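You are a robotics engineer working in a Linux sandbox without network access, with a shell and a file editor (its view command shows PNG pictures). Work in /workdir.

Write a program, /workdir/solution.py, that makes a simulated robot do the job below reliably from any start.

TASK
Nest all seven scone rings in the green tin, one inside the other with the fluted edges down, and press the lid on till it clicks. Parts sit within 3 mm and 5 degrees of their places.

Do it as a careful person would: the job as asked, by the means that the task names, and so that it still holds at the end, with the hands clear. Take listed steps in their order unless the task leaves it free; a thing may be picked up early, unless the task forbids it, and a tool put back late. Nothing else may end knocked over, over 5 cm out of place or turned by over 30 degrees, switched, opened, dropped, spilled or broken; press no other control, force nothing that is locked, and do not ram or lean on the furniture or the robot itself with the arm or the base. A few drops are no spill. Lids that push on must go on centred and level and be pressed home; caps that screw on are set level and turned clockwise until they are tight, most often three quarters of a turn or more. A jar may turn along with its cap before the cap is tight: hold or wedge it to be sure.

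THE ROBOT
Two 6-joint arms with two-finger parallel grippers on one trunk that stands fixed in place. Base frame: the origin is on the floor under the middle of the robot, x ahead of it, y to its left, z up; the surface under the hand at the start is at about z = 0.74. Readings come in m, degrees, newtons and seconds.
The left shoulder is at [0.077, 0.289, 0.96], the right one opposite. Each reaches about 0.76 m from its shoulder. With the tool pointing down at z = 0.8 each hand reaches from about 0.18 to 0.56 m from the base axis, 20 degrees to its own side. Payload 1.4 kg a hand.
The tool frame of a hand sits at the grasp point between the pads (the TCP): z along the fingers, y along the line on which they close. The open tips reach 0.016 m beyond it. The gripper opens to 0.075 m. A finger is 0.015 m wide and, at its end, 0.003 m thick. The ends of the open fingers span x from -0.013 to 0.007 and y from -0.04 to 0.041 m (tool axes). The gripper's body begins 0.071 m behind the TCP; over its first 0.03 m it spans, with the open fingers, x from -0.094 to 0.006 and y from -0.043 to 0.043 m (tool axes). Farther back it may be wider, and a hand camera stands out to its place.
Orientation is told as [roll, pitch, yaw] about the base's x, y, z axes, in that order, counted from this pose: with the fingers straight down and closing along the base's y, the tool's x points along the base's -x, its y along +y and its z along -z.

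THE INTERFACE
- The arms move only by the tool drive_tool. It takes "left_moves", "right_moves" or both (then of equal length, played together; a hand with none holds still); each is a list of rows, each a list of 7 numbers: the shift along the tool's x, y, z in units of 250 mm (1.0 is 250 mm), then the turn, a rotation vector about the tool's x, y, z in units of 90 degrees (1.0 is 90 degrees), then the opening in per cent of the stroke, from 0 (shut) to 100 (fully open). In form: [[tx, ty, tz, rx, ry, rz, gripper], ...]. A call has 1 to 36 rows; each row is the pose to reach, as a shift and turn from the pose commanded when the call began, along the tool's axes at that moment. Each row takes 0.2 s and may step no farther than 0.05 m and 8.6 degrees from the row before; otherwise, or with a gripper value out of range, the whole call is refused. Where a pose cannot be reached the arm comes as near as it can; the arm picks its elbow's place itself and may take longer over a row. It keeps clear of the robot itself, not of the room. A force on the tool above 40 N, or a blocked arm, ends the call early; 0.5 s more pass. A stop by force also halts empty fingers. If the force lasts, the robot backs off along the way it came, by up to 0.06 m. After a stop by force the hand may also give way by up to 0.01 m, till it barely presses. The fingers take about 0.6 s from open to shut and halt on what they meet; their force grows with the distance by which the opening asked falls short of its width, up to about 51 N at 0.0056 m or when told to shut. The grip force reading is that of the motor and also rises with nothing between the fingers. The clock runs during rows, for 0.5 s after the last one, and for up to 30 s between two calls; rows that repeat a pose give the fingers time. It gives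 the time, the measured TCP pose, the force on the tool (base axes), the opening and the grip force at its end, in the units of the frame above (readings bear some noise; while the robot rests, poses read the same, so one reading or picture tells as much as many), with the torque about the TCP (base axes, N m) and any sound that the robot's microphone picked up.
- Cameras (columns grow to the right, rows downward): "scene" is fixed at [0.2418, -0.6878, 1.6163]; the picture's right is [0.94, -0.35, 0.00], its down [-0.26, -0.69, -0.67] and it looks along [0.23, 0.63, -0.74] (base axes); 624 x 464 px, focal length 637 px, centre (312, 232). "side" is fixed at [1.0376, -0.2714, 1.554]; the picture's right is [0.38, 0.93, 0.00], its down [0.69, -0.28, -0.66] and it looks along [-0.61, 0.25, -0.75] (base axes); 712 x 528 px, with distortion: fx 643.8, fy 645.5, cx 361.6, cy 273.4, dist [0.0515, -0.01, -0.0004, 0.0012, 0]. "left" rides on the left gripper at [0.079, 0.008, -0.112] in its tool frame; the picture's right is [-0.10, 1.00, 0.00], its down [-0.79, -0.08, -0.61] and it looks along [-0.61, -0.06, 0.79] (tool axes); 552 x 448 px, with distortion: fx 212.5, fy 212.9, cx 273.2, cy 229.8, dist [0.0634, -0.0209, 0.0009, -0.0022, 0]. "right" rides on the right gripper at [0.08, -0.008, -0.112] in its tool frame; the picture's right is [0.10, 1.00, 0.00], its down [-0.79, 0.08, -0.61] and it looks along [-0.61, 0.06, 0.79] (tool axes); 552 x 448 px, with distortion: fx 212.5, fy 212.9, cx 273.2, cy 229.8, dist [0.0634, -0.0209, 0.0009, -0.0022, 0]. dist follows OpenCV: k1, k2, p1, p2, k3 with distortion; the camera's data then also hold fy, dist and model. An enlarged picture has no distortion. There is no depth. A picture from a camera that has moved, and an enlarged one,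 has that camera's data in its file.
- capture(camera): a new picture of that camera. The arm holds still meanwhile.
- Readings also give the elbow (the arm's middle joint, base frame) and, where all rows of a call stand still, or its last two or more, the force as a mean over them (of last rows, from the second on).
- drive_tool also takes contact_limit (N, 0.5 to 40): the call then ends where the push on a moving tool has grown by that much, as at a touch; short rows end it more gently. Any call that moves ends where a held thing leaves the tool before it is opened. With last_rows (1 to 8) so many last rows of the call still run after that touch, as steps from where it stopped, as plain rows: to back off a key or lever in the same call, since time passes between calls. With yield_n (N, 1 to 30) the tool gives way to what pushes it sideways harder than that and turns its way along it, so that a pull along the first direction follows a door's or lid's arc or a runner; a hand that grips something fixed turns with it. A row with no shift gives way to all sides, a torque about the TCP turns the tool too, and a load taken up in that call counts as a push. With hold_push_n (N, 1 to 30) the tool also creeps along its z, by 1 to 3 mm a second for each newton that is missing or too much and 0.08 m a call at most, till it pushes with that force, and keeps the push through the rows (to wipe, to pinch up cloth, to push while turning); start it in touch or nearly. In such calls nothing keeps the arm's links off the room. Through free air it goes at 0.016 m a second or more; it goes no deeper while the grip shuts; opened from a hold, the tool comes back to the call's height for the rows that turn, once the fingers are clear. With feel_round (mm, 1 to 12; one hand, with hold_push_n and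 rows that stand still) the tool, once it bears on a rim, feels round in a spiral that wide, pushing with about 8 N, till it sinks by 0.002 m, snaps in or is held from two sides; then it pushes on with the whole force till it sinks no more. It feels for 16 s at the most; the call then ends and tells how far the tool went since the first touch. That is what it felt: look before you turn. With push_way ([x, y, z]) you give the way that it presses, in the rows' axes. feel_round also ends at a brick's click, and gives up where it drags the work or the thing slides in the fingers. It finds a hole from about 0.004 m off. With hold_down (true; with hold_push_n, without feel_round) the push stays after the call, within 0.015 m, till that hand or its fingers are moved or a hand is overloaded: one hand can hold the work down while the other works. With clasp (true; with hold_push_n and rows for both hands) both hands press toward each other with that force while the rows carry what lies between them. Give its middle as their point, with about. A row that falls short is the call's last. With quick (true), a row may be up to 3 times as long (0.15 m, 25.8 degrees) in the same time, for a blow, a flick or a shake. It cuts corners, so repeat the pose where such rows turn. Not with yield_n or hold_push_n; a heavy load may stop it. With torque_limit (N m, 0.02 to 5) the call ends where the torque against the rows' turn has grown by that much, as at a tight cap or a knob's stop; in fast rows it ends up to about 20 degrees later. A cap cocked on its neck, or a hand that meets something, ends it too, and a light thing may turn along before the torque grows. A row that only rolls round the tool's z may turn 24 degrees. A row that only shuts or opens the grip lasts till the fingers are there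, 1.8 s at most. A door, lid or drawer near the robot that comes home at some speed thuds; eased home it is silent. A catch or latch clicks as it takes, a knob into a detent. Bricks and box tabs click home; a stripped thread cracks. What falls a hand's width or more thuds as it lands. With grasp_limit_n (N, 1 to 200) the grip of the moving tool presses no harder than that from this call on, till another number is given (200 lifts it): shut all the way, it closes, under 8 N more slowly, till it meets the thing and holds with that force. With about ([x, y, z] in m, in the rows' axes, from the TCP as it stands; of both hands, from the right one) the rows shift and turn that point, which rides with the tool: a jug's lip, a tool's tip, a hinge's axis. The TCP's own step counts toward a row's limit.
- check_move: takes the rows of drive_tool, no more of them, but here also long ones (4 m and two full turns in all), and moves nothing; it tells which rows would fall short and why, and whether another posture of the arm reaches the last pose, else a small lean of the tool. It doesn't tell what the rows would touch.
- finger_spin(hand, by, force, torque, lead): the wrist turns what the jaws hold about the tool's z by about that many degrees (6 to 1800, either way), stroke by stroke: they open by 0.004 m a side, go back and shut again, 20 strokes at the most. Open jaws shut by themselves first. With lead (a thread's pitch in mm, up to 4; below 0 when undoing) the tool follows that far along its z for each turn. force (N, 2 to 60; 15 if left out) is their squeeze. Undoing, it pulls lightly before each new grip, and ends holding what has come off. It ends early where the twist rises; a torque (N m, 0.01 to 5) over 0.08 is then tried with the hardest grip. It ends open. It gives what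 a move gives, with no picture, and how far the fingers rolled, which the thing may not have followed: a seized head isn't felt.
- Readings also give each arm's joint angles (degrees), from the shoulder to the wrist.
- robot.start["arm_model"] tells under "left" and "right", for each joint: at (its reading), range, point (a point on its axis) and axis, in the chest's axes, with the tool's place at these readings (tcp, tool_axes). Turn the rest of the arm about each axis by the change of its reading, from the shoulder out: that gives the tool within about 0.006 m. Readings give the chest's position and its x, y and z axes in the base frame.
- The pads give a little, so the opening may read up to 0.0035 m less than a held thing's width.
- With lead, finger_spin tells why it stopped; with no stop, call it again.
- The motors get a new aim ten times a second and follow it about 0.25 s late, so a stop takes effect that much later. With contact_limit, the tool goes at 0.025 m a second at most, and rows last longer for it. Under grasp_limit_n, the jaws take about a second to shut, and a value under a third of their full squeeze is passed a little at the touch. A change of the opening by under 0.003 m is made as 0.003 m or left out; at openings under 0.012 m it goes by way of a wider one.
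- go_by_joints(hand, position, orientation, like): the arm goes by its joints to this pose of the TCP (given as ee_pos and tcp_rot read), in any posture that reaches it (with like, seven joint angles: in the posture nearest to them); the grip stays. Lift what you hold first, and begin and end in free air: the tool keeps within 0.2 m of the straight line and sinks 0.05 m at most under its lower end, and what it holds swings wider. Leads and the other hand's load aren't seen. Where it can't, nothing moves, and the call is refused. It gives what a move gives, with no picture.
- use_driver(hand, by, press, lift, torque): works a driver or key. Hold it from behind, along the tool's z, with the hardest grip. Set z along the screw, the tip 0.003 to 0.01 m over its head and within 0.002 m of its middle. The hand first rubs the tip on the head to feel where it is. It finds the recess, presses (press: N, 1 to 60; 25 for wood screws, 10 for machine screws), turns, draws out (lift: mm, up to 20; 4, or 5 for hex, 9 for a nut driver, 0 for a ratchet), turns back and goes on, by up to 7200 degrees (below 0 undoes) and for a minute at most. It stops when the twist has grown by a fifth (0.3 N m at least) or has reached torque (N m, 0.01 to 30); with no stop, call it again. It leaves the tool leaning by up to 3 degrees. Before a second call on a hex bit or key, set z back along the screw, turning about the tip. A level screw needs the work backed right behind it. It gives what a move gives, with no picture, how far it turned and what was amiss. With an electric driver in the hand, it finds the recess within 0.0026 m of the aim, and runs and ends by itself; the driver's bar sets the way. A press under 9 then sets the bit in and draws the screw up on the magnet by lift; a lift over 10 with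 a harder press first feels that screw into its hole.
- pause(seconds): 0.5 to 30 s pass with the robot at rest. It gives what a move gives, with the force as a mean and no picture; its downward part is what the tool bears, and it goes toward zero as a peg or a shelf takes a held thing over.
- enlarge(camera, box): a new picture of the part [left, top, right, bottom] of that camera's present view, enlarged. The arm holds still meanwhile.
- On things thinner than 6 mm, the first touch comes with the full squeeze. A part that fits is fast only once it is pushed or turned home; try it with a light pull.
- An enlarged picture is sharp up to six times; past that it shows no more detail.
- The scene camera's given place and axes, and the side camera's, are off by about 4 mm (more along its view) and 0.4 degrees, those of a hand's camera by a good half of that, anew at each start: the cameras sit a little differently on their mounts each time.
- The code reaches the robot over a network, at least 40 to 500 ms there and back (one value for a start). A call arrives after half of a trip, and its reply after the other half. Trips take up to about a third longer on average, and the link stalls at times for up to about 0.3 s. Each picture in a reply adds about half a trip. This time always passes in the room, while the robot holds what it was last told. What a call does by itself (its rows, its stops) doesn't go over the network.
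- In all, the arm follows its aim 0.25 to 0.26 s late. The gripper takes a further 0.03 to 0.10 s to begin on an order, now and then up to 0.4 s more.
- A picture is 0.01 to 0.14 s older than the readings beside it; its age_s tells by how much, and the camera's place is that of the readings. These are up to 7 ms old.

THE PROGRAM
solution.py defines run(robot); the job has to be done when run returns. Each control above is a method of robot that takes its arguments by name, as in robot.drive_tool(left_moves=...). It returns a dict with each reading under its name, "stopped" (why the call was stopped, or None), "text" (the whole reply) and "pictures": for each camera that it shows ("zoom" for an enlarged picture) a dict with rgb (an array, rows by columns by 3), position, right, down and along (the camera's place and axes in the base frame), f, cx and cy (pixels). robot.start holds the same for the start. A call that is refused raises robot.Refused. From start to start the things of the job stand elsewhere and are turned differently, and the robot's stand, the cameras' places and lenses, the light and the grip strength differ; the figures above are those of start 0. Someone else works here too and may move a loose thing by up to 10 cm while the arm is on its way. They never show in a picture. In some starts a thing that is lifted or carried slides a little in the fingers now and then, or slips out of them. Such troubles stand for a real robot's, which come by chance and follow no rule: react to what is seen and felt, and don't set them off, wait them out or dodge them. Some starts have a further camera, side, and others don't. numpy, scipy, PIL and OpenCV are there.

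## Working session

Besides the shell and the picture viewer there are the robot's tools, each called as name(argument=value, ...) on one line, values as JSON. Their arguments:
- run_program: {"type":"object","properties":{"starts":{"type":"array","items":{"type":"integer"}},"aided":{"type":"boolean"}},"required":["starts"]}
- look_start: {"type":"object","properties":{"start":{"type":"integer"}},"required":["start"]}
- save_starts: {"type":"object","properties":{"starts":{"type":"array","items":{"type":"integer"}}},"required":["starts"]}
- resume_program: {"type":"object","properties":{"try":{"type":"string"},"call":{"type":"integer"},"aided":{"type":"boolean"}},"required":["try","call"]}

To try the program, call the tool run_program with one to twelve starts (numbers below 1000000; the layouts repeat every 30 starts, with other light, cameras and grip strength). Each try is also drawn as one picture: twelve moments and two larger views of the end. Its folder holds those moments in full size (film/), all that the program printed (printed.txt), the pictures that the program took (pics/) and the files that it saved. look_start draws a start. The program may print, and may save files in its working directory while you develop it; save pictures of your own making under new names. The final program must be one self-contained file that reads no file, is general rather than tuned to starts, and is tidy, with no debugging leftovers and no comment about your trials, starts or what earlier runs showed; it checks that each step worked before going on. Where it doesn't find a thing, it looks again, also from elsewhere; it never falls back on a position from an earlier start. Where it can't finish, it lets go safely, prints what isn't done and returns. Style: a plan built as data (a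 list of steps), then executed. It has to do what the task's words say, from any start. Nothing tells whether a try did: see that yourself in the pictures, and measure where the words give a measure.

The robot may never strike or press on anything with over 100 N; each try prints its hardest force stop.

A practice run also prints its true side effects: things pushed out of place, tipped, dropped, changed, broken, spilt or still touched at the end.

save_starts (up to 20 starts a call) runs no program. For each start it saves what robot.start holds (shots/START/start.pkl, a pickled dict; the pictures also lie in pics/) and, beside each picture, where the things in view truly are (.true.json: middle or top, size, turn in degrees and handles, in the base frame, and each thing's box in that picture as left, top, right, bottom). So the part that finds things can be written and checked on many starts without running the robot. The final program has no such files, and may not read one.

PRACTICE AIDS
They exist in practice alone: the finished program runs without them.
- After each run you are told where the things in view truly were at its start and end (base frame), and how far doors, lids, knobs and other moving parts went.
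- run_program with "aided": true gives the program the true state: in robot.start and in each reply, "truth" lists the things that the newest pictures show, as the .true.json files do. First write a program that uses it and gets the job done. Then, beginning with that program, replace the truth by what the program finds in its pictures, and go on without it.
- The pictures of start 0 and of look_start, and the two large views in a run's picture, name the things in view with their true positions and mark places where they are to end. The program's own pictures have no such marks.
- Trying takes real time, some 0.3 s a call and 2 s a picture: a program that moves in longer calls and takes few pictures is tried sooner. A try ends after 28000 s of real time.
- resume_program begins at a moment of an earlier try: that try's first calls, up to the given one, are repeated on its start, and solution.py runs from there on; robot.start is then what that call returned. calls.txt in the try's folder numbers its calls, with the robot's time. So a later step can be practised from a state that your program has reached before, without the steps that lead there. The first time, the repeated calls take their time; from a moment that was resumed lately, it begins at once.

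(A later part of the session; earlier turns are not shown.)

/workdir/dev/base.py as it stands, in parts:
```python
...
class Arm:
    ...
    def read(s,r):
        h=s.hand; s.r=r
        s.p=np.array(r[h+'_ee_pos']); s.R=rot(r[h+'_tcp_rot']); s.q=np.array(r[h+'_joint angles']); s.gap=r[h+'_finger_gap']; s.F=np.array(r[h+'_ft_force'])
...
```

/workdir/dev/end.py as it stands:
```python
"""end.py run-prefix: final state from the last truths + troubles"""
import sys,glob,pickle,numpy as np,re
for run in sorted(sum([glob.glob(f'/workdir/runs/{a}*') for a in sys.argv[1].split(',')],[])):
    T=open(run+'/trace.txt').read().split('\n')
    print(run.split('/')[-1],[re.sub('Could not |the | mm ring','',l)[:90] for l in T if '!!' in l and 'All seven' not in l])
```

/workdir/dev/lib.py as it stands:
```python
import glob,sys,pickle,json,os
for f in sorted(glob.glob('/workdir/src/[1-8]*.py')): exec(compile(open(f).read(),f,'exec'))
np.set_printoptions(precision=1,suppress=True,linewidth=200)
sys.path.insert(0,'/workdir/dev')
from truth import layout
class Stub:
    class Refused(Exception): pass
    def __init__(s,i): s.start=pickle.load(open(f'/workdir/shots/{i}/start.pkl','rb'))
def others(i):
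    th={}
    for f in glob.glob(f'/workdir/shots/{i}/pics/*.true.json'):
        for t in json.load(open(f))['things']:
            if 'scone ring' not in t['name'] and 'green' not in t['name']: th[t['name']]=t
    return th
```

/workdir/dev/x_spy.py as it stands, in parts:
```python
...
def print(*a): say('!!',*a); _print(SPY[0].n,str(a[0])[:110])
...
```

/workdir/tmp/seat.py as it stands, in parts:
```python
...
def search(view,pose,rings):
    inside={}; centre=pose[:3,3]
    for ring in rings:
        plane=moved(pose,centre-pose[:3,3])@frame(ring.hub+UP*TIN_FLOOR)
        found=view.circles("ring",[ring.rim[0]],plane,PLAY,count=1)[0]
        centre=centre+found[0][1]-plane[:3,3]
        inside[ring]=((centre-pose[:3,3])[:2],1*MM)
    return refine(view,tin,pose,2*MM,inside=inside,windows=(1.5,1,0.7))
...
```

run_program(starts=[171,172,173,174,175,176,177,178,179,180,181,182], aided=true)

```text
start 171: the program ran to its end; ended at 860 s after 659 calls; force stops 0; side effects: none; picture: runs/036_start171/film.png
truly, at the start (base frame, m): green ring tin middle [0.519, 0.114, 0.76], turned 53.0 degrees; fluted scone ring middle [0.529, 0.348, 0.756], turned 60.0 degrees; fluted scone ring middle [0.31, 0.405, 0.756], turned 102.0 degrees; fluted scone ring middle [0.619, 0.297, 0.756], turned 6.0 degrees; fluted scone ring middle [0.421, 0.436, 0.756], turned -115.0 degrees; fluted scone ring middle [0.659, 0.033, 0.756], turned -155.0 degrees; fluted scone ring middle [0.447, 0.255, 0.756], turned 78.0 degrees; fluted scone ring middle [0.712, 0.181, 0.756], turned -38.0 degrees; green tin lid middle [0.369, 0.57, 0.757], turned -179.0 degrees
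truly, at the end (base frame, m): green ring tin middle [0.485, 0.127, 0.76], turned 51.0 degrees; fluted scone ring middle [0.485, 0.128, 0.76], turned 30.0 degrees; fluted scone ring middle [0.485, 0.128, 0.76], turned 52.0 degrees; fluted scone ring middle [0.486, 0.126, 0.76], turned -18.0 degrees; fluted scone ring middle [0.485, 0.128, 0.76], turned -159.0 degrees; fluted scone ring middle [0.485, 0.127, 0.76], turned 160.0 degrees; fluted scone ring middle [0.485, 0.127, 0.76], turned 61.0 degrees; fluted scone ring middle [0.485, 0.128, 0.76], turned -55.0 degrees; green tin lid middle [0.485, 0.127, 0.788], turned 111.0 degrees
592 Could not press the lid on: the left arm stopped short (stopped in row 6 (left hand): the held thing left the 
659 All seven rings are nested in the tin and the lid has clicked on.

start 172: the program ran to its end; ended at 924 s after 575 calls; force stops 0; side effects: none; picture: runs/036_start172/film.png
truly, at the start (base frame, m): green ring tin middle [0.509, 0.192, 0.76], turned -112.0 degrees; fluted scone ring middle [0.413, -0.061, 0.756], turned -34.0 degrees; fluted scone ring middle [0.327, -0.179, 0.756], turned 146.0 degrees; fluted scone ring middle [0.482, -0.137, 0.756], turned 84.0 degrees; fluted scone ring middle [0.296, -0.027, 0.756], turned 159.0 degrees; fluted scone ring middle [0.514, 0.003, 0.756], turned 63.0 degrees; fluted scone ring middle [0.312, 0.21, 0.756], turned 165.0 degrees; fluted scone ring middle [0.562, -0.246, 0.756], turned -2.0 degrees; green tin lid middle [0.5, 0.391, 0.757], turned -66.0 degrees; black pivot nut middle [0.421, -0.632, 0.797], turned -90.0 degrees; spare oven door middle [0.497, -0.523, 0.78], turned -90.0 degrees; brass keeper nut middle [0.389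, -0.682, 0.8], turned -90.0 degrees; latch keeper middle [0.421, -0.682, 0.784], turned -90.0 degrees; brass keeper nut middle [0.453, -0.682, 0.8], turned -90.0 degrees; new latch middle [0.421, -0.688, 0.799], turned -90.0 degrees
truly, at the end (base frame, m): green ring tin middle [0.489, 0.19, 0.76], turned -118.0 degrees; fluted scone ring middle [0.489, 0.19, 0.76], turned -2.0 degrees; fluted scone ring middle [0.488, 0.191, 0.76], turned -167.0 degrees; fluted scone ring middle [0.489, 0.191, 0.76], turned 122.0 degrees; fluted scone ring middle [0.489, 0.19, 0.76], turned -160.0 degrees; fluted scone ring middle [0.489, 0.191, 0.76], turned 81.0 degrees; fluted scone ring middle [0.489, 0.19, 0.76], turned 167.0 degrees; fluted scone ring middle [0.49, 0.19, 0.76], turned 63.0 degrees; green tin lid middle [0.489, 0.19, 0.788], turned -92.0 degrees; black pivot nut middle [0.421, -0.632, 0.797], turned -90.0 degrees; spare oven door middle [0.497, -0.523, 0.78], turned -90.0 degrees; brass keeper nut middle [0.389, -0.682, 0.8], turned -90.0 degrees; latch keeper middle [0.421, -0.682, 0.784], turned -90.0 degrees; brass keeper nut middle [0.453, -0.682, 0.8], turned -90.0 degrees; new latch middle [0.421, -0.688, 0.799], turned -90.0 degrees
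81 Could not stand the tin within easy reach: the left arm stopped short (stopped in row 6 (left hand): the held 
575 All seven rings are nested in the tin and the lid has clicked on.

start 173: the program ran to its end; ended at 549 s after 519 calls; force stops 0; side effects: none; picture: runs/036_start173/film.png
truly, at the start (base frame, m): green ring tin middle [0.582, -0.127, 0.76], turned 63.0 degrees; fluted scone ring middle [0.383, -0.134, 0.756], turned -156.0 degrees; fluted scone ring middle [0.47, -0.093, 0.756], turned -92.0 degrees; fluted scone ring middle [0.415, -0.234, 0.756], turned -31.0 degrees; fluted scone ring middle [0.366, 0.161, 0.756], turned 23.0 degrees; fluted scone ring middle [0.332, 0.0, 0.756], turned -15.0 degrees; fluted scone ring middle [0.474, 0.039, 0.756], turned -110.0 degrees; fluted scone ring middle [0.586, -0.267, 0.756], turned -171.0 degrees; green tin lid middle [0.569, 0.247, 0.757], turned 9.0 degrees; black pivot nut middle [0.421, -0.732, 0.797], turned -90.0 degrees; spare oven door middle [0.497, -0.623, 0.78], turned -90.0 degrees; brass keeper nut middle [0.389, -0.782, 0.8], turned -90.0 degrees; latch keeper middle [0.421, -0.782, 0.784], turned -90.0 degrees; brass keeper nut middle [0.453, -0.782, 0.8], turned -90.0 degrees; new latch middle [0.421, -0.788, 0.799], turned -90.0 degrees
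truly, at the end (base frame, m): green ring tin middle [0.492, -0.179, 0.76], turned 60.0 degrees; fluted scone ring middle [0.492, -0.179, 0.76], turned -167.0 degrees; fluted scone ring middle [0.492, -0.179, 0.76], turned -123.0 degrees; fluted scone ring middle [0.492, -0.179, 0.76], turned -26.0 degrees; fluted scone ring middle [0.492, -0.179, 0.76], turned -23.0 degrees; fluted scone ring middle [0.491, -0.179, 0.76], turned -46.0 degrees; fluted scone ring middle [0.491, -0.179, 0.76], turned -132.0 degrees; fluted scone ring middle [0.491, -0.178, 0.76], turned -156.0 degrees; green tin lid middle [0.492, -0.179, 0.788], turned -45.0 degrees; spare oven door middle [0.497, -0.623, 0.78], turned -90.0 degrees; black pivot nut middle [0.421, -0.732, 0.797], turned -90.0 degrees; brass keeper nut middle [0.389, -0.782, 0.8], turned -90.0 degrees
519 All seven rings are nested in the tin and the lid has clicked on.

start 174: the program ran to its end; ended at 821 s after 664 calls; force stops 0; side effects: none; picture: runs/036_start174/film.png
truly, at the start (base frame, m): green ring tin middle [0.484, 0.195, 0.76], turned 90.0 degrees; fluted scone ring middle [0.464, 0.006, 0.756], turned 34.0 degrees; fluted scone ring middle [0.645, 0.099, 0.756], turned -155.0 degrees; fluted scone ring middle [0.705, -0.248, 0.756], turned 7.0 degrees; fluted scone ring middle [0.445, 0.33, 0.756], turned -23.0 degrees; fluted scone ring middle [0.475, -0.211, 0.756], turned 111.0 degrees; fluted scone ring middle [0.35, 0.067, 0.756], turned 123.0 degrees; fluted scone ring middle [0.588, -0.164, 0.756], turned -174.0 degrees; green tin lid middle [0.649, 0.27, 0.757], turned 28.0 degrees; black pivot nut middle [0.471, -0.632, 0.797], turned -90.0 degrees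; spare oven door middle [0.547, -0.523, 0.78], turned -90.0 degrees; brass keeper nut middle [0.439, -0.682, 0.8], turned -90.0 degrees; latch keeper middle [0.471, -0.682, 0.784], turned -90.0 degrees; brass keeper nut middle [0.503, -0.682, 0.8], turned -90.0 degrees; new latch middle [0.471, -0.687, 0.799], turned -90.0 degrees
truly, at the end (base frame, m): green ring tin middle [0.481, 0.195, 0.76], turned 90.0 degrees; fluted scone ring middle [0.481, 0.195, 0.76], turned 47.0 degrees; fluted scone ring middle [0.482, 0.195, 0.76], turned -171.0 degrees; fluted scone ring middle [0.48, 0.196, 0.76], turned 68.0 degrees; fluted scone ring middle [0.481, 0.195, 0.76], turned -42.0 degrees; fluted scone ring middle [0.48, 0.196, 0.76], turned 169.0 degrees; fluted scone ring middle [0.479, 0.195, 0.76], turned 147.0 degrees; fluted scone ring middle [0.48, 0.195, 0.76], turned -122.0 degrees; green tin lid middle [0.481, 0.195, 0.788], turned 17.0 degrees; black pivot nut middle [0.471, -0.632, 0.797], turned -90.0 degrees; brass keeper nut middle [0.439, -0.682, 0.8], turned -90.0 degrees; spare oven door middle [0.547, -0.523, 0.78], turned -90.0 degrees; latch keeper middle [0.471, -0.682, 0.784], turned -90.0 degrees; new latch middle [0.471, -0.687, 0.799], turned -90.0 degrees; brass keeper nut middle [0.503, -0.682, 0.8], turned -90.0 degrees
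664 All seven rings are nested in the tin and the lid has clicked on.

start 175: the program ran to its end; ended at 563 s after 524 calls; force stops 0; side effects: none; picture: runs/036_start175/film.png
truly, at the start (base frame, m): green ring tin middle [0.458, -0.015, 0.76], turned 128.0 degrees; fluted scone ring middle [0.499, -0.136, 0.756], turned -105.0 degrees; fluted scone ring middle [0.608, 0.026, 0.756], turned -61.0 degrees; fluted scone ring middle [0.496, -0.313, 0.756], turned -11.0 degrees; fluted scone ring middle [0.412, 0.119, 0.756], turned 74.0 degrees; fluted scone ring middle [0.609, -0.153, 0.756], turned 34.0 degrees; fluted scone ring middle [0.529, 0.151, 0.756], turned -157.0 degrees; fluted scone ring middle [0.336, -0.234, 0.756], turned 45.0 degrees; green tin lid middle [0.615, 0.331, 0.757], turned 37.0 degrees; spare oven door middle [0.497, -0.573, 0.78], turned -90.0 degrees; black pivot nut middle [0.421, -0.682, 0.797], turned -90.0 degrees; brass keeper nut middle [0.389, -0.732, 0.8], turned -90.0 degrees; latch keeper middle [0.421, -0.732, 0.784], turned -90.0 degrees; brass keeper nut middle [0.453, -0.732, 0.8], turned -90.0 degrees; new latch middle [0.421, -0.738, 0.799], turned -90.0 degrees
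truly, at the end (base frame, m): green ring tin middle [0.378, -0.011, 0.76], turned 133.0 degrees; fluted scone ring middle [0.378, -0.011, 0.76], turned -84.0 degrees; fluted scone ring middle [0.377, -0.012, 0.76], turned -80.0 degrees; fluted scone ring middle [0.377, -0.012, 0.76], turned 32.0 degrees; fluted scone ring middle [0.378, -0.012, 0.76], turned 58.0 degrees; fluted scone ring middle [0.378, -0.012, 0.76], turned 63.0 degrees; fluted scone ring middle [0.378, -0.012, 0.76], turned 175.0 degrees; fluted scone ring middle [0.377, -0.012, 0.76], turned 76.0 degrees; green tin lid middle [0.378, -0.011, 0.788], turned -11.0 degrees; black pivot nut middle [0.421, -0.682, 0.797], turned -90.0 degrees; spare oven door middle [0.497, -0.573, 0.78], turned -90.0 degrees; brass keeper nut middle [0.389, -0.732, 0.8], turned -90.0 degrees; latch keeper middle [0.421, -0.732, 0.784], turned -90.0 degrees; brass keeper nut middle [0.453, -0.732, 0.8], turned -90.0 degrees; new latch middle [0.421, -0.738, 0.799], turned -90.0 degrees
524 All seven rings are nested in the tin and the lid has clicked on.

start 176: the program ran to its end; ended at 571 s after 533 calls; force stops 0; side effects: none; picture: runs/036_start176/film.png
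truly, at the start (base frame, m): green ring tin middle [0.514, -0.08, 0.76], turned 92.0 degrees; fluted scone ring middle [0.435, 0.019, 0.756], turned -32.0 degrees; fluted scone ring middle [0.357, -0.134, 0.756], turned -141.0 degrees; fluted scone ring middle [0.253, -0.127, 0.756], turned -170.0 degrees; fluted scone ring middle [0.424, 0.091, 0.756], turned 84.0 degrees; fluted scone ring middle [0.473, -0.34, 0.756], turned -35.0 degrees; fluted scone ring middle [0.555, 0.062, 0.756], turned 60.0 degrees; fluted scone ring middle [0.598, -0.272, 0.756], turned -153.0 degrees; green tin lid middle [0.59, 0.254, 0.757], turned -49.0 degrees; black pivot nut middle [0.421, -0.732, 0.797], turned -90.0 degrees; spare oven door middle [0.497, -0.623, 0.78], turned -90.0 degrees; brass keeper nut middle [0.389, -0.782, 0.8], turned -90.0 degrees; latch keeper middle [0.421, -0.782, 0.784], turned -90.0 degrees; brass keeper nut middle [0.453, -0.782, 0.8], turned -90.0 degrees; new latch middle [0.421, -0.788, 0.799], turned -90.0 degrees
truly, at the end (base frame, m): green ring tin middle [0.329, -0.01, 0.76], turned 113.0 degrees; fluted scone ring middle [0.329, -0.01, 0.76], turned -29.0 degrees; fluted scone ring middle [0.329, -0.012, 0.76], turned -123.0 degrees; fluted scone ring middle [0.328, -0.011, 0.76], turned -165.0 degrees; fluted scone ring middle [0.329, -0.01, 0.76], turned 64.0 degrees; fluted scone ring middle [0.328, -0.01, 0.76], turned 36.0 degrees; fluted scone ring middle [0.328, -0.01, 0.76], turned 34.0 degrees; fluted scone ring middle [0.328, -0.011, 0.76], turned -107.0 degrees; green tin lid middle [0.329, -0.01, 0.788], turned -94.0 degrees; spare oven door middle [0.497, -0.623, 0.78], turned -90.0 degrees; black pivot nut middle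 [0.421, -0.732, 0.797], turned -90.0 degrees; brass keeper nut middle [0.389, -0.782, 0.8], turned -90.0 degrees
209 Could not nest the 70 mm ring: the 70 mm ring is no longer where it was.
533 All seven rings are nested in the tin and the lid has clicked on.

start 177: the program ran to its end; ended at 624 s after 569 calls; force stops 0; side effects: none; picture: runs/036_start177/film.png
truly, at the start (base frame, m): green ring tin middle [0.45, -0.065, 0.76], turned -86.0 degrees; fluted scone ring middle [0.637, -0.066, 0.756], turned 66.0 degrees; fluted scone ring middle [0.323, -0.116, 0.756], turned -42.0 degrees; fluted scone ring middle [0.367, -0.312, 0.756], turned -160.0 degrees; fluted scone ring middle [0.317, 0.042, 0.756], turned 116.0 degrees; fluted scone ring middle [0.417, -0.218, 0.756], turned 111.0 degrees; fluted scone ring middle [0.539, 0.087, 0.756], turned -83.0 degrees; fluted scone ring middle [0.56, -0.338, 0.756], turned 16.0 degrees; green tin lid middle [0.612, 0.282, 0.757], turned -163.0 degrees; black pivot nut middle [0.421, -0.732, 0.797], turned -90.0 degrees; spare oven door middle [0.497, -0.623, 0.78], turned -90.0 degrees; brass keeper nut middle [0.389, -0.782, 0.8], turned -90.0 degrees; latch keeper middle [0.421, -0.782, 0.784], turned -90.0 degrees; brass keeper nut middle [0.453, -0.782, 0.8], turned -90.0 degrees; new latch middle [0.421, -0.788, 0.799], turned -90.0 degrees
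truly, at the end (base frame, m): green ring tin middle [0.45, -0.065, 0.76], turned -86.0 degrees; fluted scone ring middle [0.45, -0.065, 0.76], turned 71.0 degrees; fluted scone ring middle [0.449, -0.065, 0.76], turned -44.0 degrees; fluted scone ring middle [0.45, -0.065, 0.76], turned -128.0 degrees; fluted scone ring middle [0.449, -0.066, 0.76], turned 95.0 degrees; fluted scone ring middle [0.45, -0.065, 0.76], turned 131.0 degrees; fluted scone ring middle [0.45, -0.065, 0.76], turned -107.0 degrees; fluted scone ring middle [0.45, -0.066, 0.76], turned 52.0 degrees; green tin lid middle [0.45, -0.065, 0.788], turned 155.0 degrees; spare oven door middle [0.497, -0.623, 0.78], turned -90.0 degrees; black pivot nut middle [0.421, -0.732, 0.797], turned -90.0 degrees; brass keeper nut middle [0.389, -0.782, 0.8], turned -90.0 degrees
569 All seven rings are nested in the tin and the lid has clicked on.

start 178: the program ran to its end; ended at 466 s after 424 calls; force stops 0; side effects: none; picture: runs/036_start178/film.png
truly, at the start (base frame, m): green ring tin middle [0.316, 0.404, 0.76], turned 24.0 degrees; fluted scone ring middle [0.321, 0.184, 0.756], turned -87.0 degrees; fluted scone ring middle [0.41, 0.307, 0.756], turned -89.0 degrees; fluted scone ring middle [0.534, -0.027, 0.756], turned 32.0 degrees; fluted scone ring middle [0.426, 0.468, 0.756], turned 33.0 degrees; fluted scone ring middle [0.485, 0.363, 0.756], turned -130.0 degrees; fluted scone ring middle [0.472, 0.101, 0.756], turned 19.0 degrees; fluted scone ring middle [0.581, 0.22, 0.756], turned 136.0 degrees; green tin lid middle [0.29, 0.652, 0.757], turned -52.0 degrees; leaflet middle [0.65, 0.473, 0.873], turned -45.0 degrees
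truly, at the end (base frame, m): green ring tin middle [0.317, 0.404, 0.76], turned 24.0 degrees; fluted scone ring middle [0.316, 0.405, 0.76], turned -40.0 degrees; fluted scone ring middle [0.317, 0.405, 0.76], turned -68.0 degrees; fluted scone ring middle [0.317, 0.405, 0.76], turned 97.0 degrees; fluted scone ring middle [0.316, 0.405, 0.76], turned 31.0 degrees; fluted scone ring middle [0.316, 0.405, 0.76], turned -116.0 degrees; fluted scone ring middle [0.316, 0.404, 0.76], turned 68.0 degrees; fluted scone ring middle [0.317, 0.405, 0.76], turned 168.0 degrees; green tin lid middle [0.317, 0.404, 0.788], turned -87.0 degrees; leaflet middle [0.65, 0.473, 0.873], turned -45.0 degrees
424 All seven rings are nested in the tin and the lid has clicked on.

start 179: the program ran to its end; ended at 619 s after 542 calls; force stops 0; side effects: none; picture: runs/036_start179/film.png
truly, at the start (base frame, m): green ring tin middle [0.48, -0.076, 0.76], turned -91.0 degrees; fluted scone ring middle [0.598, -0.082, 0.756], turned -103.0 degrees; fluted scone ring middle [0.551, 0.014, 0.756], turned 100.0 degrees; fluted scone ring middle [0.441, -0.196, 0.756], turned -72.0 degrees; fluted scone ring middle [0.561, 0.173, 0.756], turned 130.0 degrees; fluted scone ring middle [0.545, -0.2, 0.756], turned -121.0 degrees; fluted scone ring middle [0.337, -0.082, 0.756], turned -70.0 degrees; fluted scone ring middle [0.534, -0.33, 0.756], turned -80.0 degrees; green tin lid middle [0.403, 0.218, 0.757], turned -177.0 degrees; spare oven door middle [0.497, -0.623, 0.78], turned -90.0 degrees; black pivot nut middle [0.421, -0.732, 0.797], turned -90.0 degrees; brass keeper nut middle [0.389, -0.782, 0.8], turned -90.0 degrees; latch keeper middle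 [0.421, -0.782, 0.784], turned -90.0 degrees; brass keeper nut middle [0.453, -0.782, 0.8], turned -90.0 degrees; new latch middle [0.421, -0.787, 0.799], turned -90.0 degrees
truly, at the end (base frame, m): green ring tin middle [0.343, 0.052, 0.76], turned -67.0 degrees; fluted scone ring middle [0.342, 0.053, 0.76], turned 88.0 degrees; fluted scone ring middle [0.342, 0.052, 0.76], turned -36.0 degrees; fluted scone ring middle [0.343, 0.053, 0.76], turned 102.0 degrees; fluted scone ring middle [0.344, 0.053, 0.76], turned -94.0 degrees; fluted scone ring middle [0.343, 0.052, 0.76], turned -56.0 degrees; fluted scone ring middle [0.343, 0.051, 0.76], turned -29.0 degrees; green tin lid middle [0.343, 0.052, 0.788], turned 154.0 degrees; spare oven door middle [0.497, -0.623, 0.78], turned -90.0 degrees; black pivot nut middle [0.421, -0.732, 0.797], turned -90.0 degrees; brass keeper nut middle [0.389, -0.782, 0.8], turned -90.0 degrees
542 All seven rings are nested in the tin and the lid has clicked on.

start 180: the program ran to its end; ended at 611 s after 468 calls; force stops 0; side effects: none; picture: runs/036_start180/film.png
truly, at the start (base frame, m): green ring tin middle [0.57, -0.084, 0.76], turned 64.0 degrees; fluted scone ring middle [0.469, 0.092, 0.756], turned -120.0 degrees; fluted scone ring middle [0.453, -0.088, 0.756], turned 61.0 degrees; fluted scone ring middle [0.545, -0.24, 0.756], turned -2.0 degrees; fluted scone ring middle [0.556, 0.062, 0.756], turned 126.0 degrees; fluted scone ring middle [0.435, -0.206, 0.756], turned 17.0 degrees; fluted scone ring middle [0.341, -0.055, 0.756], turned 58.0 degrees; fluted scone ring middle [0.489, -0.33, 0.756], turned -93.0 degrees; green tin lid middle [0.576, 0.2, 0.757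], turned -4.0 degrees
truly, at the end (base frame, m): green ring tin middle [0.408, 0.033, 0.76], turned 84.0 degrees; fluted scone ring middle [0.409, 0.033, 0.76], turned -130.0 degrees; fluted scone ring middle [0.408, 0.033, 0.76], turned 76.0 degrees; fluted scone ring middle [0.408, 0.033, 0.76], turned 35.0 degrees; fluted scone ring middle [0.407, 0.033, 0.76], turned 114.0 degrees; fluted scone ring middle [0.408, 0.033, 0.76], turned 47.0 degrees; fluted scone ring middle [0.408, 0.033, 0.76], turned 73.0 degrees; fluted scone ring middle [0.408, 0.032, 0.76], turned -44.0 degrees; green tin lid middle [0.408, 0.033, 0.788], turned -30.0 degrees; spare oven door middle [0.497, -0.623, 0.78], turned -90.0 degrees; black pivot nut middle [0.421, -0.732, 0.797], turned -90.0 degrees; brass keeper nut middle [0.389, -0.782, 0.8], turned -90.0 degrees
468 All seven rings are nested in the tin and the lid has clicked on.

start 181: the program ran to its end; ended at 563 s after 529 calls; force stops 0; side effects: none; picture: runs/036_start181/film.png
truly, at the start (base frame, m): green ring tin middle [0.539, -0.062, 0.76], turned 87.0 degrees; fluted scone ring middle [0.65, 0.04, 0.756], turned 180.0 degrees; fluted scone ring middle [0.438, -0.012, 0.756], turned -142.0 degrees; fluted scone ring middle [0.434, -0.134, 0.756], turned -96.0 degrees; fluted scone ring middle [0.376, 0.145, 0.756], turned -150.0 degrees; fluted scone ring middle [0.331, -0.256, 0.756], turned 57.0 degrees; fluted scone ring middle [0.52, 0.1, 0.756], turned -75.0 degrees; fluted scone ring middle [0.549, -0.255, 0.756], turned -122.0 degrees; green tin lid middle [0.584, 0.239, 0.757], turned -170.0 degrees; spare oven door middle [0.497, -0.623, 0.78], turned -90.0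 degrees; black pivot nut middle [0.421, -0.732, 0.797], turned -90.0 degrees; brass keeper nut middle [0.389, -0.782, 0.8], turned -90.0 degrees; latch keeper middle [0.421, -0.782, 0.784], turned -90.0 degrees; brass keeper nut middle [0.453, -0.782, 0.8], turned -90.0 degrees; new latch middle [0.421, -0.788, 0.799], turned -90.0 degrees
truly, at the end (base frame, m): green ring tin middle [0.333, -0.052, 0.76], turned 103.0 degrees; fluted scone ring middle [0.334, -0.053, 0.76], turned 149.0 degrees; fluted scone ring middle [0.334, -0.052, 0.76], turned -138.0 degrees; fluted scone ring middle [0.334, -0.052, 0.76], turned -78.0 degrees; fluted scone ring middle [0.334, -0.053, 0.76], turned -177.0 degrees; fluted scone ring middle [0.333, -0.052, 0.76], turned 91.0 degrees; fluted scone ring middle [0.334, -0.053, 0.76], turned -105.0 degrees; fluted scone ring middle [0.334, -0.052, 0.76], turned -84.0 degrees; green tin lid middle [0.333, -0.052, 0.788], turned 145.0 degrees; spare oven door middle [0.497, -0.623, 0.78], turned -90.0 degrees; black pivot nut middle [0.421, -0.732, 0.797], turned -90.0 degrees; brass keeper nut middle [0.389, -0.782, 0.8], turned -90.0 degrees
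529 All seven rings are nested in the tin and the lid has clicked on.

start 182: the program ran to its end; ended at 648 s after 630 calls; force stops 0; side effects: none; picture: runs/036_start182/film.png
truly, at the start (base frame, m): green ring tin middle [0.436, 0.119, 0.76], turned 123.0 degrees; fluted scone ring middle [0.575, -0.231, 0.756], turned -167.0 degrees; fluted scone ring middle [0.24, -0.094, 0.756], turned -165.0 degrees; fluted scone ring middle [0.602, -0.042, 0.756], turned -41.0 degrees; fluted scone ring middle [0.445, 0.271, 0.756], turned 151.0 degrees; fluted scone ring middle [0.364, -0.031, 0.756], turned -175.0 degrees; fluted scone ring middle [0.605, 0.11, 0.756], turned 145.0 degrees; fluted scone ring middle [0.466, -0.202, 0.756], turned -63.0 degrees; green tin lid middle [0.597, 0.265, 0.757], turned 31.0 degrees
truly, at the end (base frame, m): green ring tin middle [0.436, 0.119, 0.76], turned 123.0 degrees; fluted scone ring middle [0.435, 0.119, 0.76], turned -124.0 degrees; fluted scone ring middle [0.436, 0.119, 0.76], turned -126.0 degrees; fluted scone ring middle [0.436, 0.119, 0.76], turned -20.0 degrees; fluted scone ring middle [0.436, 0.12, 0.76], turned 130.0 degrees; fluted scone ring middle [0.437, 0.12, 0.76], turned -154.0 degrees; fluted scone ring middle [0.436, 0.12, 0.76], turned 138.0 degrees; fluted scone ring middle [0.435, 0.119, 0.76], turned -36.0 degrees; green tin lid middle [0.436, 0.119, 0.788], turned 10.0 degrees; black pivot nut middle [0.421, -0.682, 0.797], turned -90.0 degrees; spare oven door middle [0.497, -0.573, 0.78], turned -90.0 degrees; brass keeper nut middle [0.389, -0.732, 0.8], turned -90.0 degrees; latch keeper middle [0.421, -0.732, 0.784], turned -90.0 degrees; brass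 keeper nut middle [0.453, -0.732, 0.8], turned -90.0 degrees; new latch middle [0.421, -0.738, 0.799], turned -90.0 degrees
630 All seven rings are nested in the tin and the lid has clicked on.
```

View /workdir/runs/036_start181/film.png

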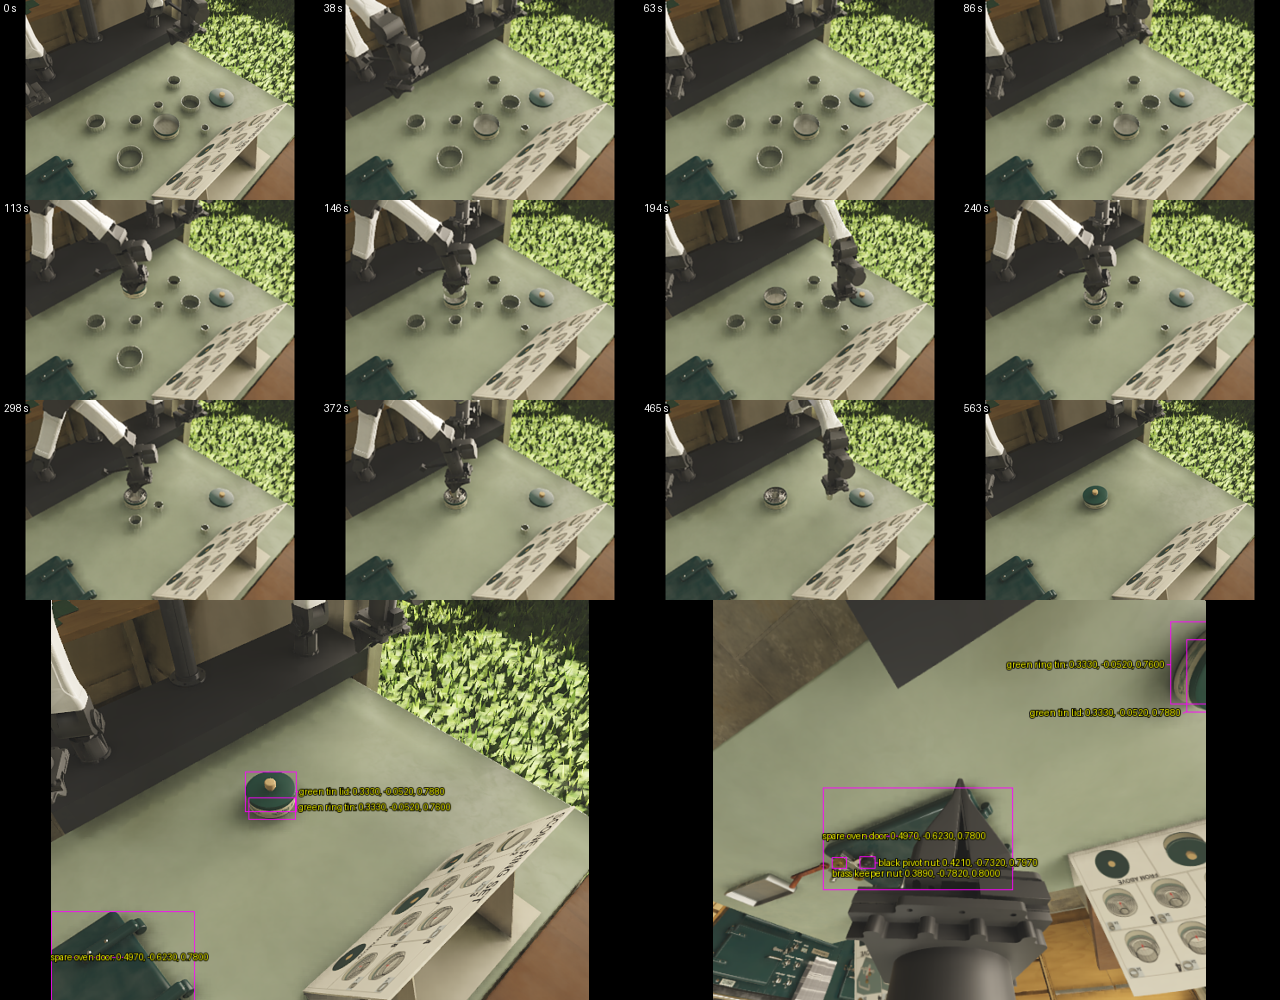

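```bash
cd /workdir; python dev/end.py 036 2>&1 | tail -14; python dev/land.py 036 | tail; for s in 171 172; do echo == $s; grep -A14 -B3 "!! Could" runs/036_start$s/trace.txt | cut -c1-190; done
```

```text
036_start171 ['592 !! press lid on: left arm stopped short (stopped in row 6 (left hand): held thing left']
036_start172 [' 81 !! stand tin within easy reach: left arm stopped short (stopped in row 6 (left hand): ']
036_start173 []
036_start174 []
036_start175 []
036_start176 ['209 !! nest 70: 70 is no longer where it was.']
036_start177 []
036_start178 []
036_start179 []
036_start180 []
036_start181 []
036_start182 []
036_start176 381 50 mid [-0.7 -0.1 11.3] err [1.5 0.6 0.3] landed [-1.3  0.3] true [-2.1 -0.6] sup 0.73
036_start176 471 30 mid [-0.2  0.1 10.6] err [ 0.5  0.8 -0.4] landed [-1.5 -0.2] true [-2.1 -0.6] sup 0.75
036_start177 455 30 mid [ 0.8 -0.1 13.3] err [-0.1  0.4  0.3] landed [ 0.3 -2.3] true [ 0.7 -2.7] sup 0.70
036_start179 255 70 mid [ 0.3  0.7 13.4] err [ 0.8 -1.5  0.4] landed [2.  1.3] true [2.3 1.9] sup 0.56
036_start181 132 90 mid [ 0.  -0.3 17.9] err [ 0.  -0.3 -0.1] landed [ 2.7 -0.9] true [ 2.2 -0.6] sup 0.62
036_start182 460 40 mid [ 0.2  0.1 15.3] err [-0.7 -0.3  0.3] landed [ 2.5 -0.2] true [ 2.2 -0. ] sup 0.49
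036_start182 548 30 mid [ 0.6 -0.1 14.8] err [ 0.6 -0.1 -0.2] landed [ 0.3 -2. ] true [-0.  -2.2] sup 0.61
wall 36 landed [0.21 0.1 ] [0.99 0.65] shift [0.12 0.12] [0.96 0.58] err [0.07 0.02] [0.48 0.58] seat est-true [0.01 0.15] [0.46 0.5 ]
60,50 24 landed [-0.26  0.28] [0.69 0.4 ] shift [-0.16  0.3 ] [0.57 0.54] err [-0.05 -0.11] [0.63 0.65] seat est-true [-0.1   0.15] [0.45 0.47]
40,30 24 landed [-0.7   0.08] [1.38 0.83] shift [-0.67  0.18] [1.2 0.9] err [0.06 0.04] [0.65 0.59] seat est-true [-0.05  0.25] [0.44 0.41]
== 171
586   sight follow lid sup 0.56 d [-0.3  0.1 -0. ] z 1.3 tilt [ 0.2 -0.7] vs true [-5.5  8. ]
588   sight follow lid sup 0.56 d [-0.8  1.3  0.3] z 1.6 tilt [ 0.2 -0.7] vs true [-6.2  9.3]
591 picked lid left lean 20 gap 22.2 grip_height 16.4 tilt [0.1 0.2]
592 !! Could not press the lid on: the left arm stopped short (stopped in row 6 (left hand): the held thing left the tool; the commanded pose is now the measured one).
598   sight glance tin sup 0.56 d [-0.6 -2.4 -0. ] z -0.0 tilt [0.3 0.7] vs true [-3.6  0.2]
598   learn left [-0.4  0.   0.1  0.9 -0.6 -4.4]
600   sight glance lid sup 0.04 d [  5.1 -14.4   9.3] z 9.3 tilt [-0.2  0.1] vs true [-23.1  69.8]
607   sight glance lid sup 0.54 d [ 1.4 -1.6  1.1] z 1.1 tilt [ 0.3 -0.2] vs true [-3.8  4.7]
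607   learn left [-0.5 -0.   0.1  0.8 -0.7 -4.4]
610   sight follow lid sup 0.55 d [-0.3  1.4  0.5] z 0.5 tilt [ 0.2 -0.5] vs true [-4.2  6.1]
612   sight follow lid sup 0.57 d [0.2 0.2 0. ] z 0.5 tilt [ 0.2 -0.5] vs true [-3.9  6.3]
614   sight follow lid sup 0.57 d [-0.4  0.4 -0.3] z 0.2 tilt [ 0.2 -0.5] vs true [-4.4  6.7]
616   sight follow lid sup 0.58 d [-0.3  0.6  0.1] z 0.3 tilt [ 0.2 -0.5] vs true [-4.7  7.3]
618   sight follow lid sup 0.59 d [ 0.4 -0.4  0. ] z 0.3 tilt [ 0.2 -0.5] vs true [-4.4  6.9]
621 picked lid left lean 20 gap 22.2 grip_height 15.6 tilt [-0.  0.]
623 post right True [328.9 -22.5 927.3] tin [479.4 128.4]
624   sight spot_tin tin sup 0.51 d [0.8 1.2 0.8] z 0.8 tilt [-0.   0.4] vs true [-2.8  1.6]
624   tin sup 0.51 z 0.1 mid [-2.2 -1.  92.3] err [-1.2 -0.7  0.8] tilt [-0.3  0.2] 1 F [-2.3  1.7 -0.7]
== 172
 75   sight follow tin sup 0.58 d [0.3 1.8 0.4] z -1.3 tilt [-0.1 -0.3] vs true [1.9 1.5]
 77   sight follow tin sup 0.58 d [-0.4 -0.8 -0.2] z -1.5 tilt [-0.1 -0.4] vs true [1.4 0.8]
 79   sight follow tin sup 0.58 d [0.2 0.2 0.2] z -1.3 tilt [-0.1 -0.3] vs true [1.7 1. ]
 81 !! Could not stand the tin within easy reach: the left arm stopped short (stopped in row 6 (left hand): the held thing left the tool; the commanded pose is now the measured one).
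 87   sight glance tin sup 0.49 d [-5.8  1.3 -1.2] z -1.2 tilt [ 0.  -0.3] vs true [0.9 0.3]
 87   learn left [ 0.3  0.2 -0.3 -0.2  1.1 -0. ]
 90   sight glance 90 sup 0.59 d [0.1 2.5 1.4] z 1.4 tilt [0.2 0.6] vs true [1.1 3.1]
 90   learn right [ 1.1 -0.6  0.2 -0.6  1.4 -0. ]
 93   sight glance 80 sup 0.55 d [ 0.5 -2.2 -0.1] z -0.1 tilt [ 0.3 -0.1] vs true [1.4 0.3]
 93   learn left [ 0.3  0.2 -0.3 -0.1  1.1 -0. ]
 95   sight glance 70 sup 0.57 d [ 1.  -1.3  1.1] z 1.1 tilt [0.1 0.3] vs true [ 0.7 -2.4]
 95   learn left [ 0.3  0.2 -0.3 -0.1  1.1 -0.1]
 98   sight glance 60 sup 0.62 d [-0.6 -1.4  3.6] z 3.6 tilt [ 0.3 -0.6] vs true [-0.1 -0.1]
 98   learn right [ 1.1 -0.6  0.2 -0.6  1.4 -0.1]
100   sight glance 50 sup 0.63 d [-0.  -0.5  1.2] z 1.2 tilt [ 0.2 -0.1] vs true [0.1 0.8]
100   learn right [ 1.1 -0.6  0.3 -0.6  1.4 -0.1]
102   sight glance 40 sup 0.65 d [-0.8 -1.3  1.5] z 1.5 tilt [0.7 0.2] vs true [-0.4 -1.7]
102   learn right [ 1.1 -0.6  0.2 -0.5  1.4 -0.1]
```

```bash
cd /workdir && cat dev/slips.py | head -30; python dev/slips.py 2>&1 | tail -40
```

```text
import pickle,glob,sys,numpy as np
np.set_printoptions(suppress=True,linewidth=200)
for f in sorted(sum([glob.glob(f'runs/{a}*/log.pkl') for a in sys.argv[1].split(',')],[])):
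    log,views=pickle.load(open(f,'rb')); t0=None; k0=0
    for n,k,kw,r in log:
        if k=='drive_tool':
            h=list(kw)[0].split('_')[0]
            if r.get('stopped') and 'held' in str(r['stopped']): print(f[5:-8],n,'grip no',k0,'t since close',round(r['clock']-t0,1),'rows',len(kw[h+'_moves']),'moved',np.round(np.array(r[h+'_ee_pos'])-p0,3),r['stopped'][:18],'gap',g0)
            rows=np.array(kw[h+'_moves'])
            if len(rows)==2 and rows[-1,6]==0 and not rows[:,:6].round(6).any(): t0=r['clock']; p0=np.array(r[h+'_ee_pos']); k0+=1; g0=r[h+'_finger_gap']
Traceback (most recent call last):
  File "/workdir/dev/slips.py", line 3, in <module>
    for f in sorted(sum([glob.glob(f'runs/{a}*/log.pkl') for a in sys.argv[1].split(',')],[])):
                                                                  ~~~~~~~~^^^
IndexError: list index out of range
```

```bash
cd /workdir && python dev/slips.py 025,026,027,028,029,030,031,032,033,034,035,036 2>&1 | tail -40; grep -h "!! Could" runs/0{28,29,31,33,34,36}*/trace.txt | sed 's/^ *[0-9]* //; s/[0-9][0-9] mm/N mm/g; s/left\|right/X/g' | cut -c1-130 | sort | uniq -c | sort -rn
```

```text
025_start88 398 grip no 6 t since close 2.5 rows 10 moved [0.    0.001 0.046] stopped in row 8 ( gap 0.0016
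025_start96 633 grip no 9 t since close 2.1 rows 10 moved [ 0.    -0.     0.032] stopped in row 6 ( gap 0.0222
026_start94 98 grip no 1 t since close 6.4 rows 8 moved [-0.145 -0.023  0.059] stopped in row 5 ( gap 0.0037
028_start124 128 grip no 2 t since close 3.0 rows 10 moved [-0.001  0.001  0.053] stopped in row 10  gap 0.0013
029_start126 449 grip no 9 t since close 5.4 rows 18 moved [-0.002 -0.086  0.064] stopped in row 3 ( gap 0.0225
031_start118 451 grip no 9 t since close 5.0 rows 10 moved [ 0.018 -0.17   0.077] stopped in row 7 ( gap 0.0223
031_start145 290 grip no 5 t since close 2.1 rows 10 moved [ 0.    -0.     0.027] stopped in row 5 ( gap 0.058
031_start158 558 grip no 11 t since close 2.9 rows 11 moved [0.001 0.001 0.045] stopped in row 8 ( gap 0.0226
033_start158 358 grip no 7 t since close 2.4 rows 12 moved [ 0.004 -0.001  0.027] stopped in row 5 ( gap 0.058
034_start169 263 grip no 4 t since close 2.1 rows 10 moved [ 0.    -0.     0.034] stopped in row 6 ( gap 0.0588
036_start171 592 grip no 11 t since close 5.7 rows 17 moved [ 0.037 -0.149  0.074] stopped in row 6 ( gap 0.0222
036_start172 81 grip no 1 t since close 2.6 rows 10 moved [0.001 0.001 0.035] stopped in row 6 ( gap 0.003
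     16 !! Could not nest the N mm ring: the N mm ring is no longer where it was.
     11 !! Could not nest the N mm ring: the N mm ring is nowhere to be seen.
      8 !! Could not nest the N mm ring: the X arm stopped short (out of reach).
      6 !! Could not stand the tin within easy reach: the tin is no longer where it was.
      5 !! Could not press the lid on: the X hand does not settle where it should.
      5 !! Could not nest the N mm ring: something is in the X hand's way.
      3 !! Could not centre the N mm ring: the N mm ring does not show clearly in the tin.
      2 !! Could not nest the N mm ring: the X arm stopped short (stopped in row 5 (X hand): the held thing X the tool; the commanded pose
      1 !! Could not stand the tin within easy reach: the X arm stopped short (stopped in row 6 (X hand): the held thing X the tool; the c
      1 !! Could not press the lid on: the lid is no longer where it was.
      1 !! Could not press the lid on: the X arm stopped short (stopped in row 8 (X hand): the held thing X the tool; the commanded pose i
      1 !! Could not press the lid on: the X arm stopped short (stopped in row 7 (X hand): the held thing X the tool; the commanded pose i
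      1 !! Could not press the lid on: the X arm stopped short (stopped in row 6 (X hand): the held thing X the tool; the commanded pose i
      1 !! Could not press the lid on: the X arm stopped short (stopped in row 4 (X hand): the force on the tool passed its limit at 40 N 
      1 !! Could not press the lid on: the X arm stopped short (stopped in row 3 (X hand): the held thing X the tool; the commanded pose i
      1 !! Could not nest the N mm ring: the X arm stopped short (stopped in row 6 (X hand): the held thing X the tool; the commanded pose
      1 !! Could not nest the N mm ring: the X arm stopped short (stopped in row 10 (X hand): the held thing X the tool; the commanded pos
```

```bash
cd /workdir && cat > tmp/sup.py <<'E'
import glob,re,numpy as np,collections
S=collections.defaultdict(list); bad=[]
for f in sorted(glob.glob('runs/03[346]*/trace.txt')):
    L=open(f).read().split('\n')
    for a,b in zip(L,L[1:]):
        m=re.search(r'  tin sup (\S+) (\d+\(.*)',a)
        if m:
            s=re.findall(r'(\d+)\((\S+?)\)',m.group(2)); ok='True' in b; kind='seated' if 'seated' in b else 'nudged'
            for i,(k,v) in enumerate(s):
                S[kind,'inner' if i==len(s)-1 else 'outer',ok].append(float(v))
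                if float(v)<.35 and i<len(s)-1: bad.append((f[5:-10],a[:70]))
for k,v in S.items(): print(k,len(v),np.round(np.percentile(v,[0,1,5,25,50,100]),2))
print(len(bad),bad[:12])
E
python tmp/sup.py; grep -c NUDGED runs/036*/trace.txt | tr '\n' ' '; grep -h NUDGED runs/036*/trace.txt | head -30
```

```text
('seated', 'inner', False) 19 [0.06 0.06 0.07 0.15 0.23 0.28]
('seated', 'inner', True) 206 [0.48 0.51 0.53 0.59 0.66 0.77]
('nudged', 'inner', True) 1208 [0.45 0.48 0.51 0.6  0.68 0.83]
('seated', 'outer', True) 612 [0.7  0.71 0.75 0.77 0.79 0.84]
('nudged', 'outer', True) 4267 [0.58 0.63 0.69 0.76 0.79 0.84]
('seated', 'outer', False) 49 [0.53 0.53 0.66 0.73 0.79 0.82]
('nudged', 'outer', False) 2 [0.66 0.66 0.66 0.67 0.68 0.69]
('nudged', 'inner', False) 1 [0.29 0.29 0.29 0.29 0.29 0.29]
0 []
runs/036_start171/trace.txt:4 runs/036_start172/trace.txt:1 runs/036_start173/trace.txt:1 runs/036_start174/trace.txt:3 runs/036_start175/trace.txt:2 runs/036_start176/trace.txt:3 runs/036_start177/trace.txt:3 runs/036_start178/trace.txt:0 runs/036_start179/trace.txt:2 runs/036_start180/trace.txt:1 runs/036_start181/trace.txt:4 runs/036_start182/trace.txt:3 208 NUDGED 90 [-0.5  0.5] [0. 1.]
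454 NUDGED 50 [ 0.3 -0.6] [ 1. -1.]
514 NUDGED 40 [-0.2  0.9] [0. 1.]
576 NUDGED 30 [0.2 0.3] [1. 0.]
532 NUDGED 30 [0.2 0.2] [ 0. -1.]
444 NUDGED 30 [0.7 0.3] [1. 0.]
491 NUDGED 40 [-0.1  0.8] [0. 1.]
583 NUDGED 40 [ 0.9 -0.3] [1. 0.]
598 NUDGED 30 [0.3 0.3] [1. 0.]
200 NUDGED 80 [ 0.5 -0.3] [ 1. -1.]
477 NUDGED 30 [0.2 0.1] [0. 0.]
158 NUDGED 90 [-0.2 -0.5] [ 0. -1.]
297 NUDGED 70 [-0.6  0.3] [0. 0.]
492 NUDGED 30 [0.8 0.5] [1. 0.]
217 NUDGED 80 [0.3 0.5] [0. 0.]
478 NUDGED 30 [-1.9 -1.5] [-2. -1.]
501 NUDGED 30 [0.3 0.7] [0. 0.]
161 NUDGED 90 [ 0.5 -0.7] [ 0. -1.]
276 NUDGED 70 [0.8 0.6] [1. 1.]
242 NUDGED 70 [ 0.5 -0.4] [1. 0.]
151 NUDGED 90 [ 0.3 -0. ] [0. 0.]
294 NUDGED 60 [ 0.1 -0.8] [ 0. -1.]
396 NUDGED 40 [0.3 0.4] [0. 0.]
488 NUDGED 30 [ 0.2 -1.1] [ 0. -1.]
166 NUDGED 90 [-0.6 -0. ] [-1.  0.]
477 NUDGED 40 [-0.4 -0.3] [0. 0.]
575 NUDGED 30 [-1.4  0. ] [-1.  0.]
```

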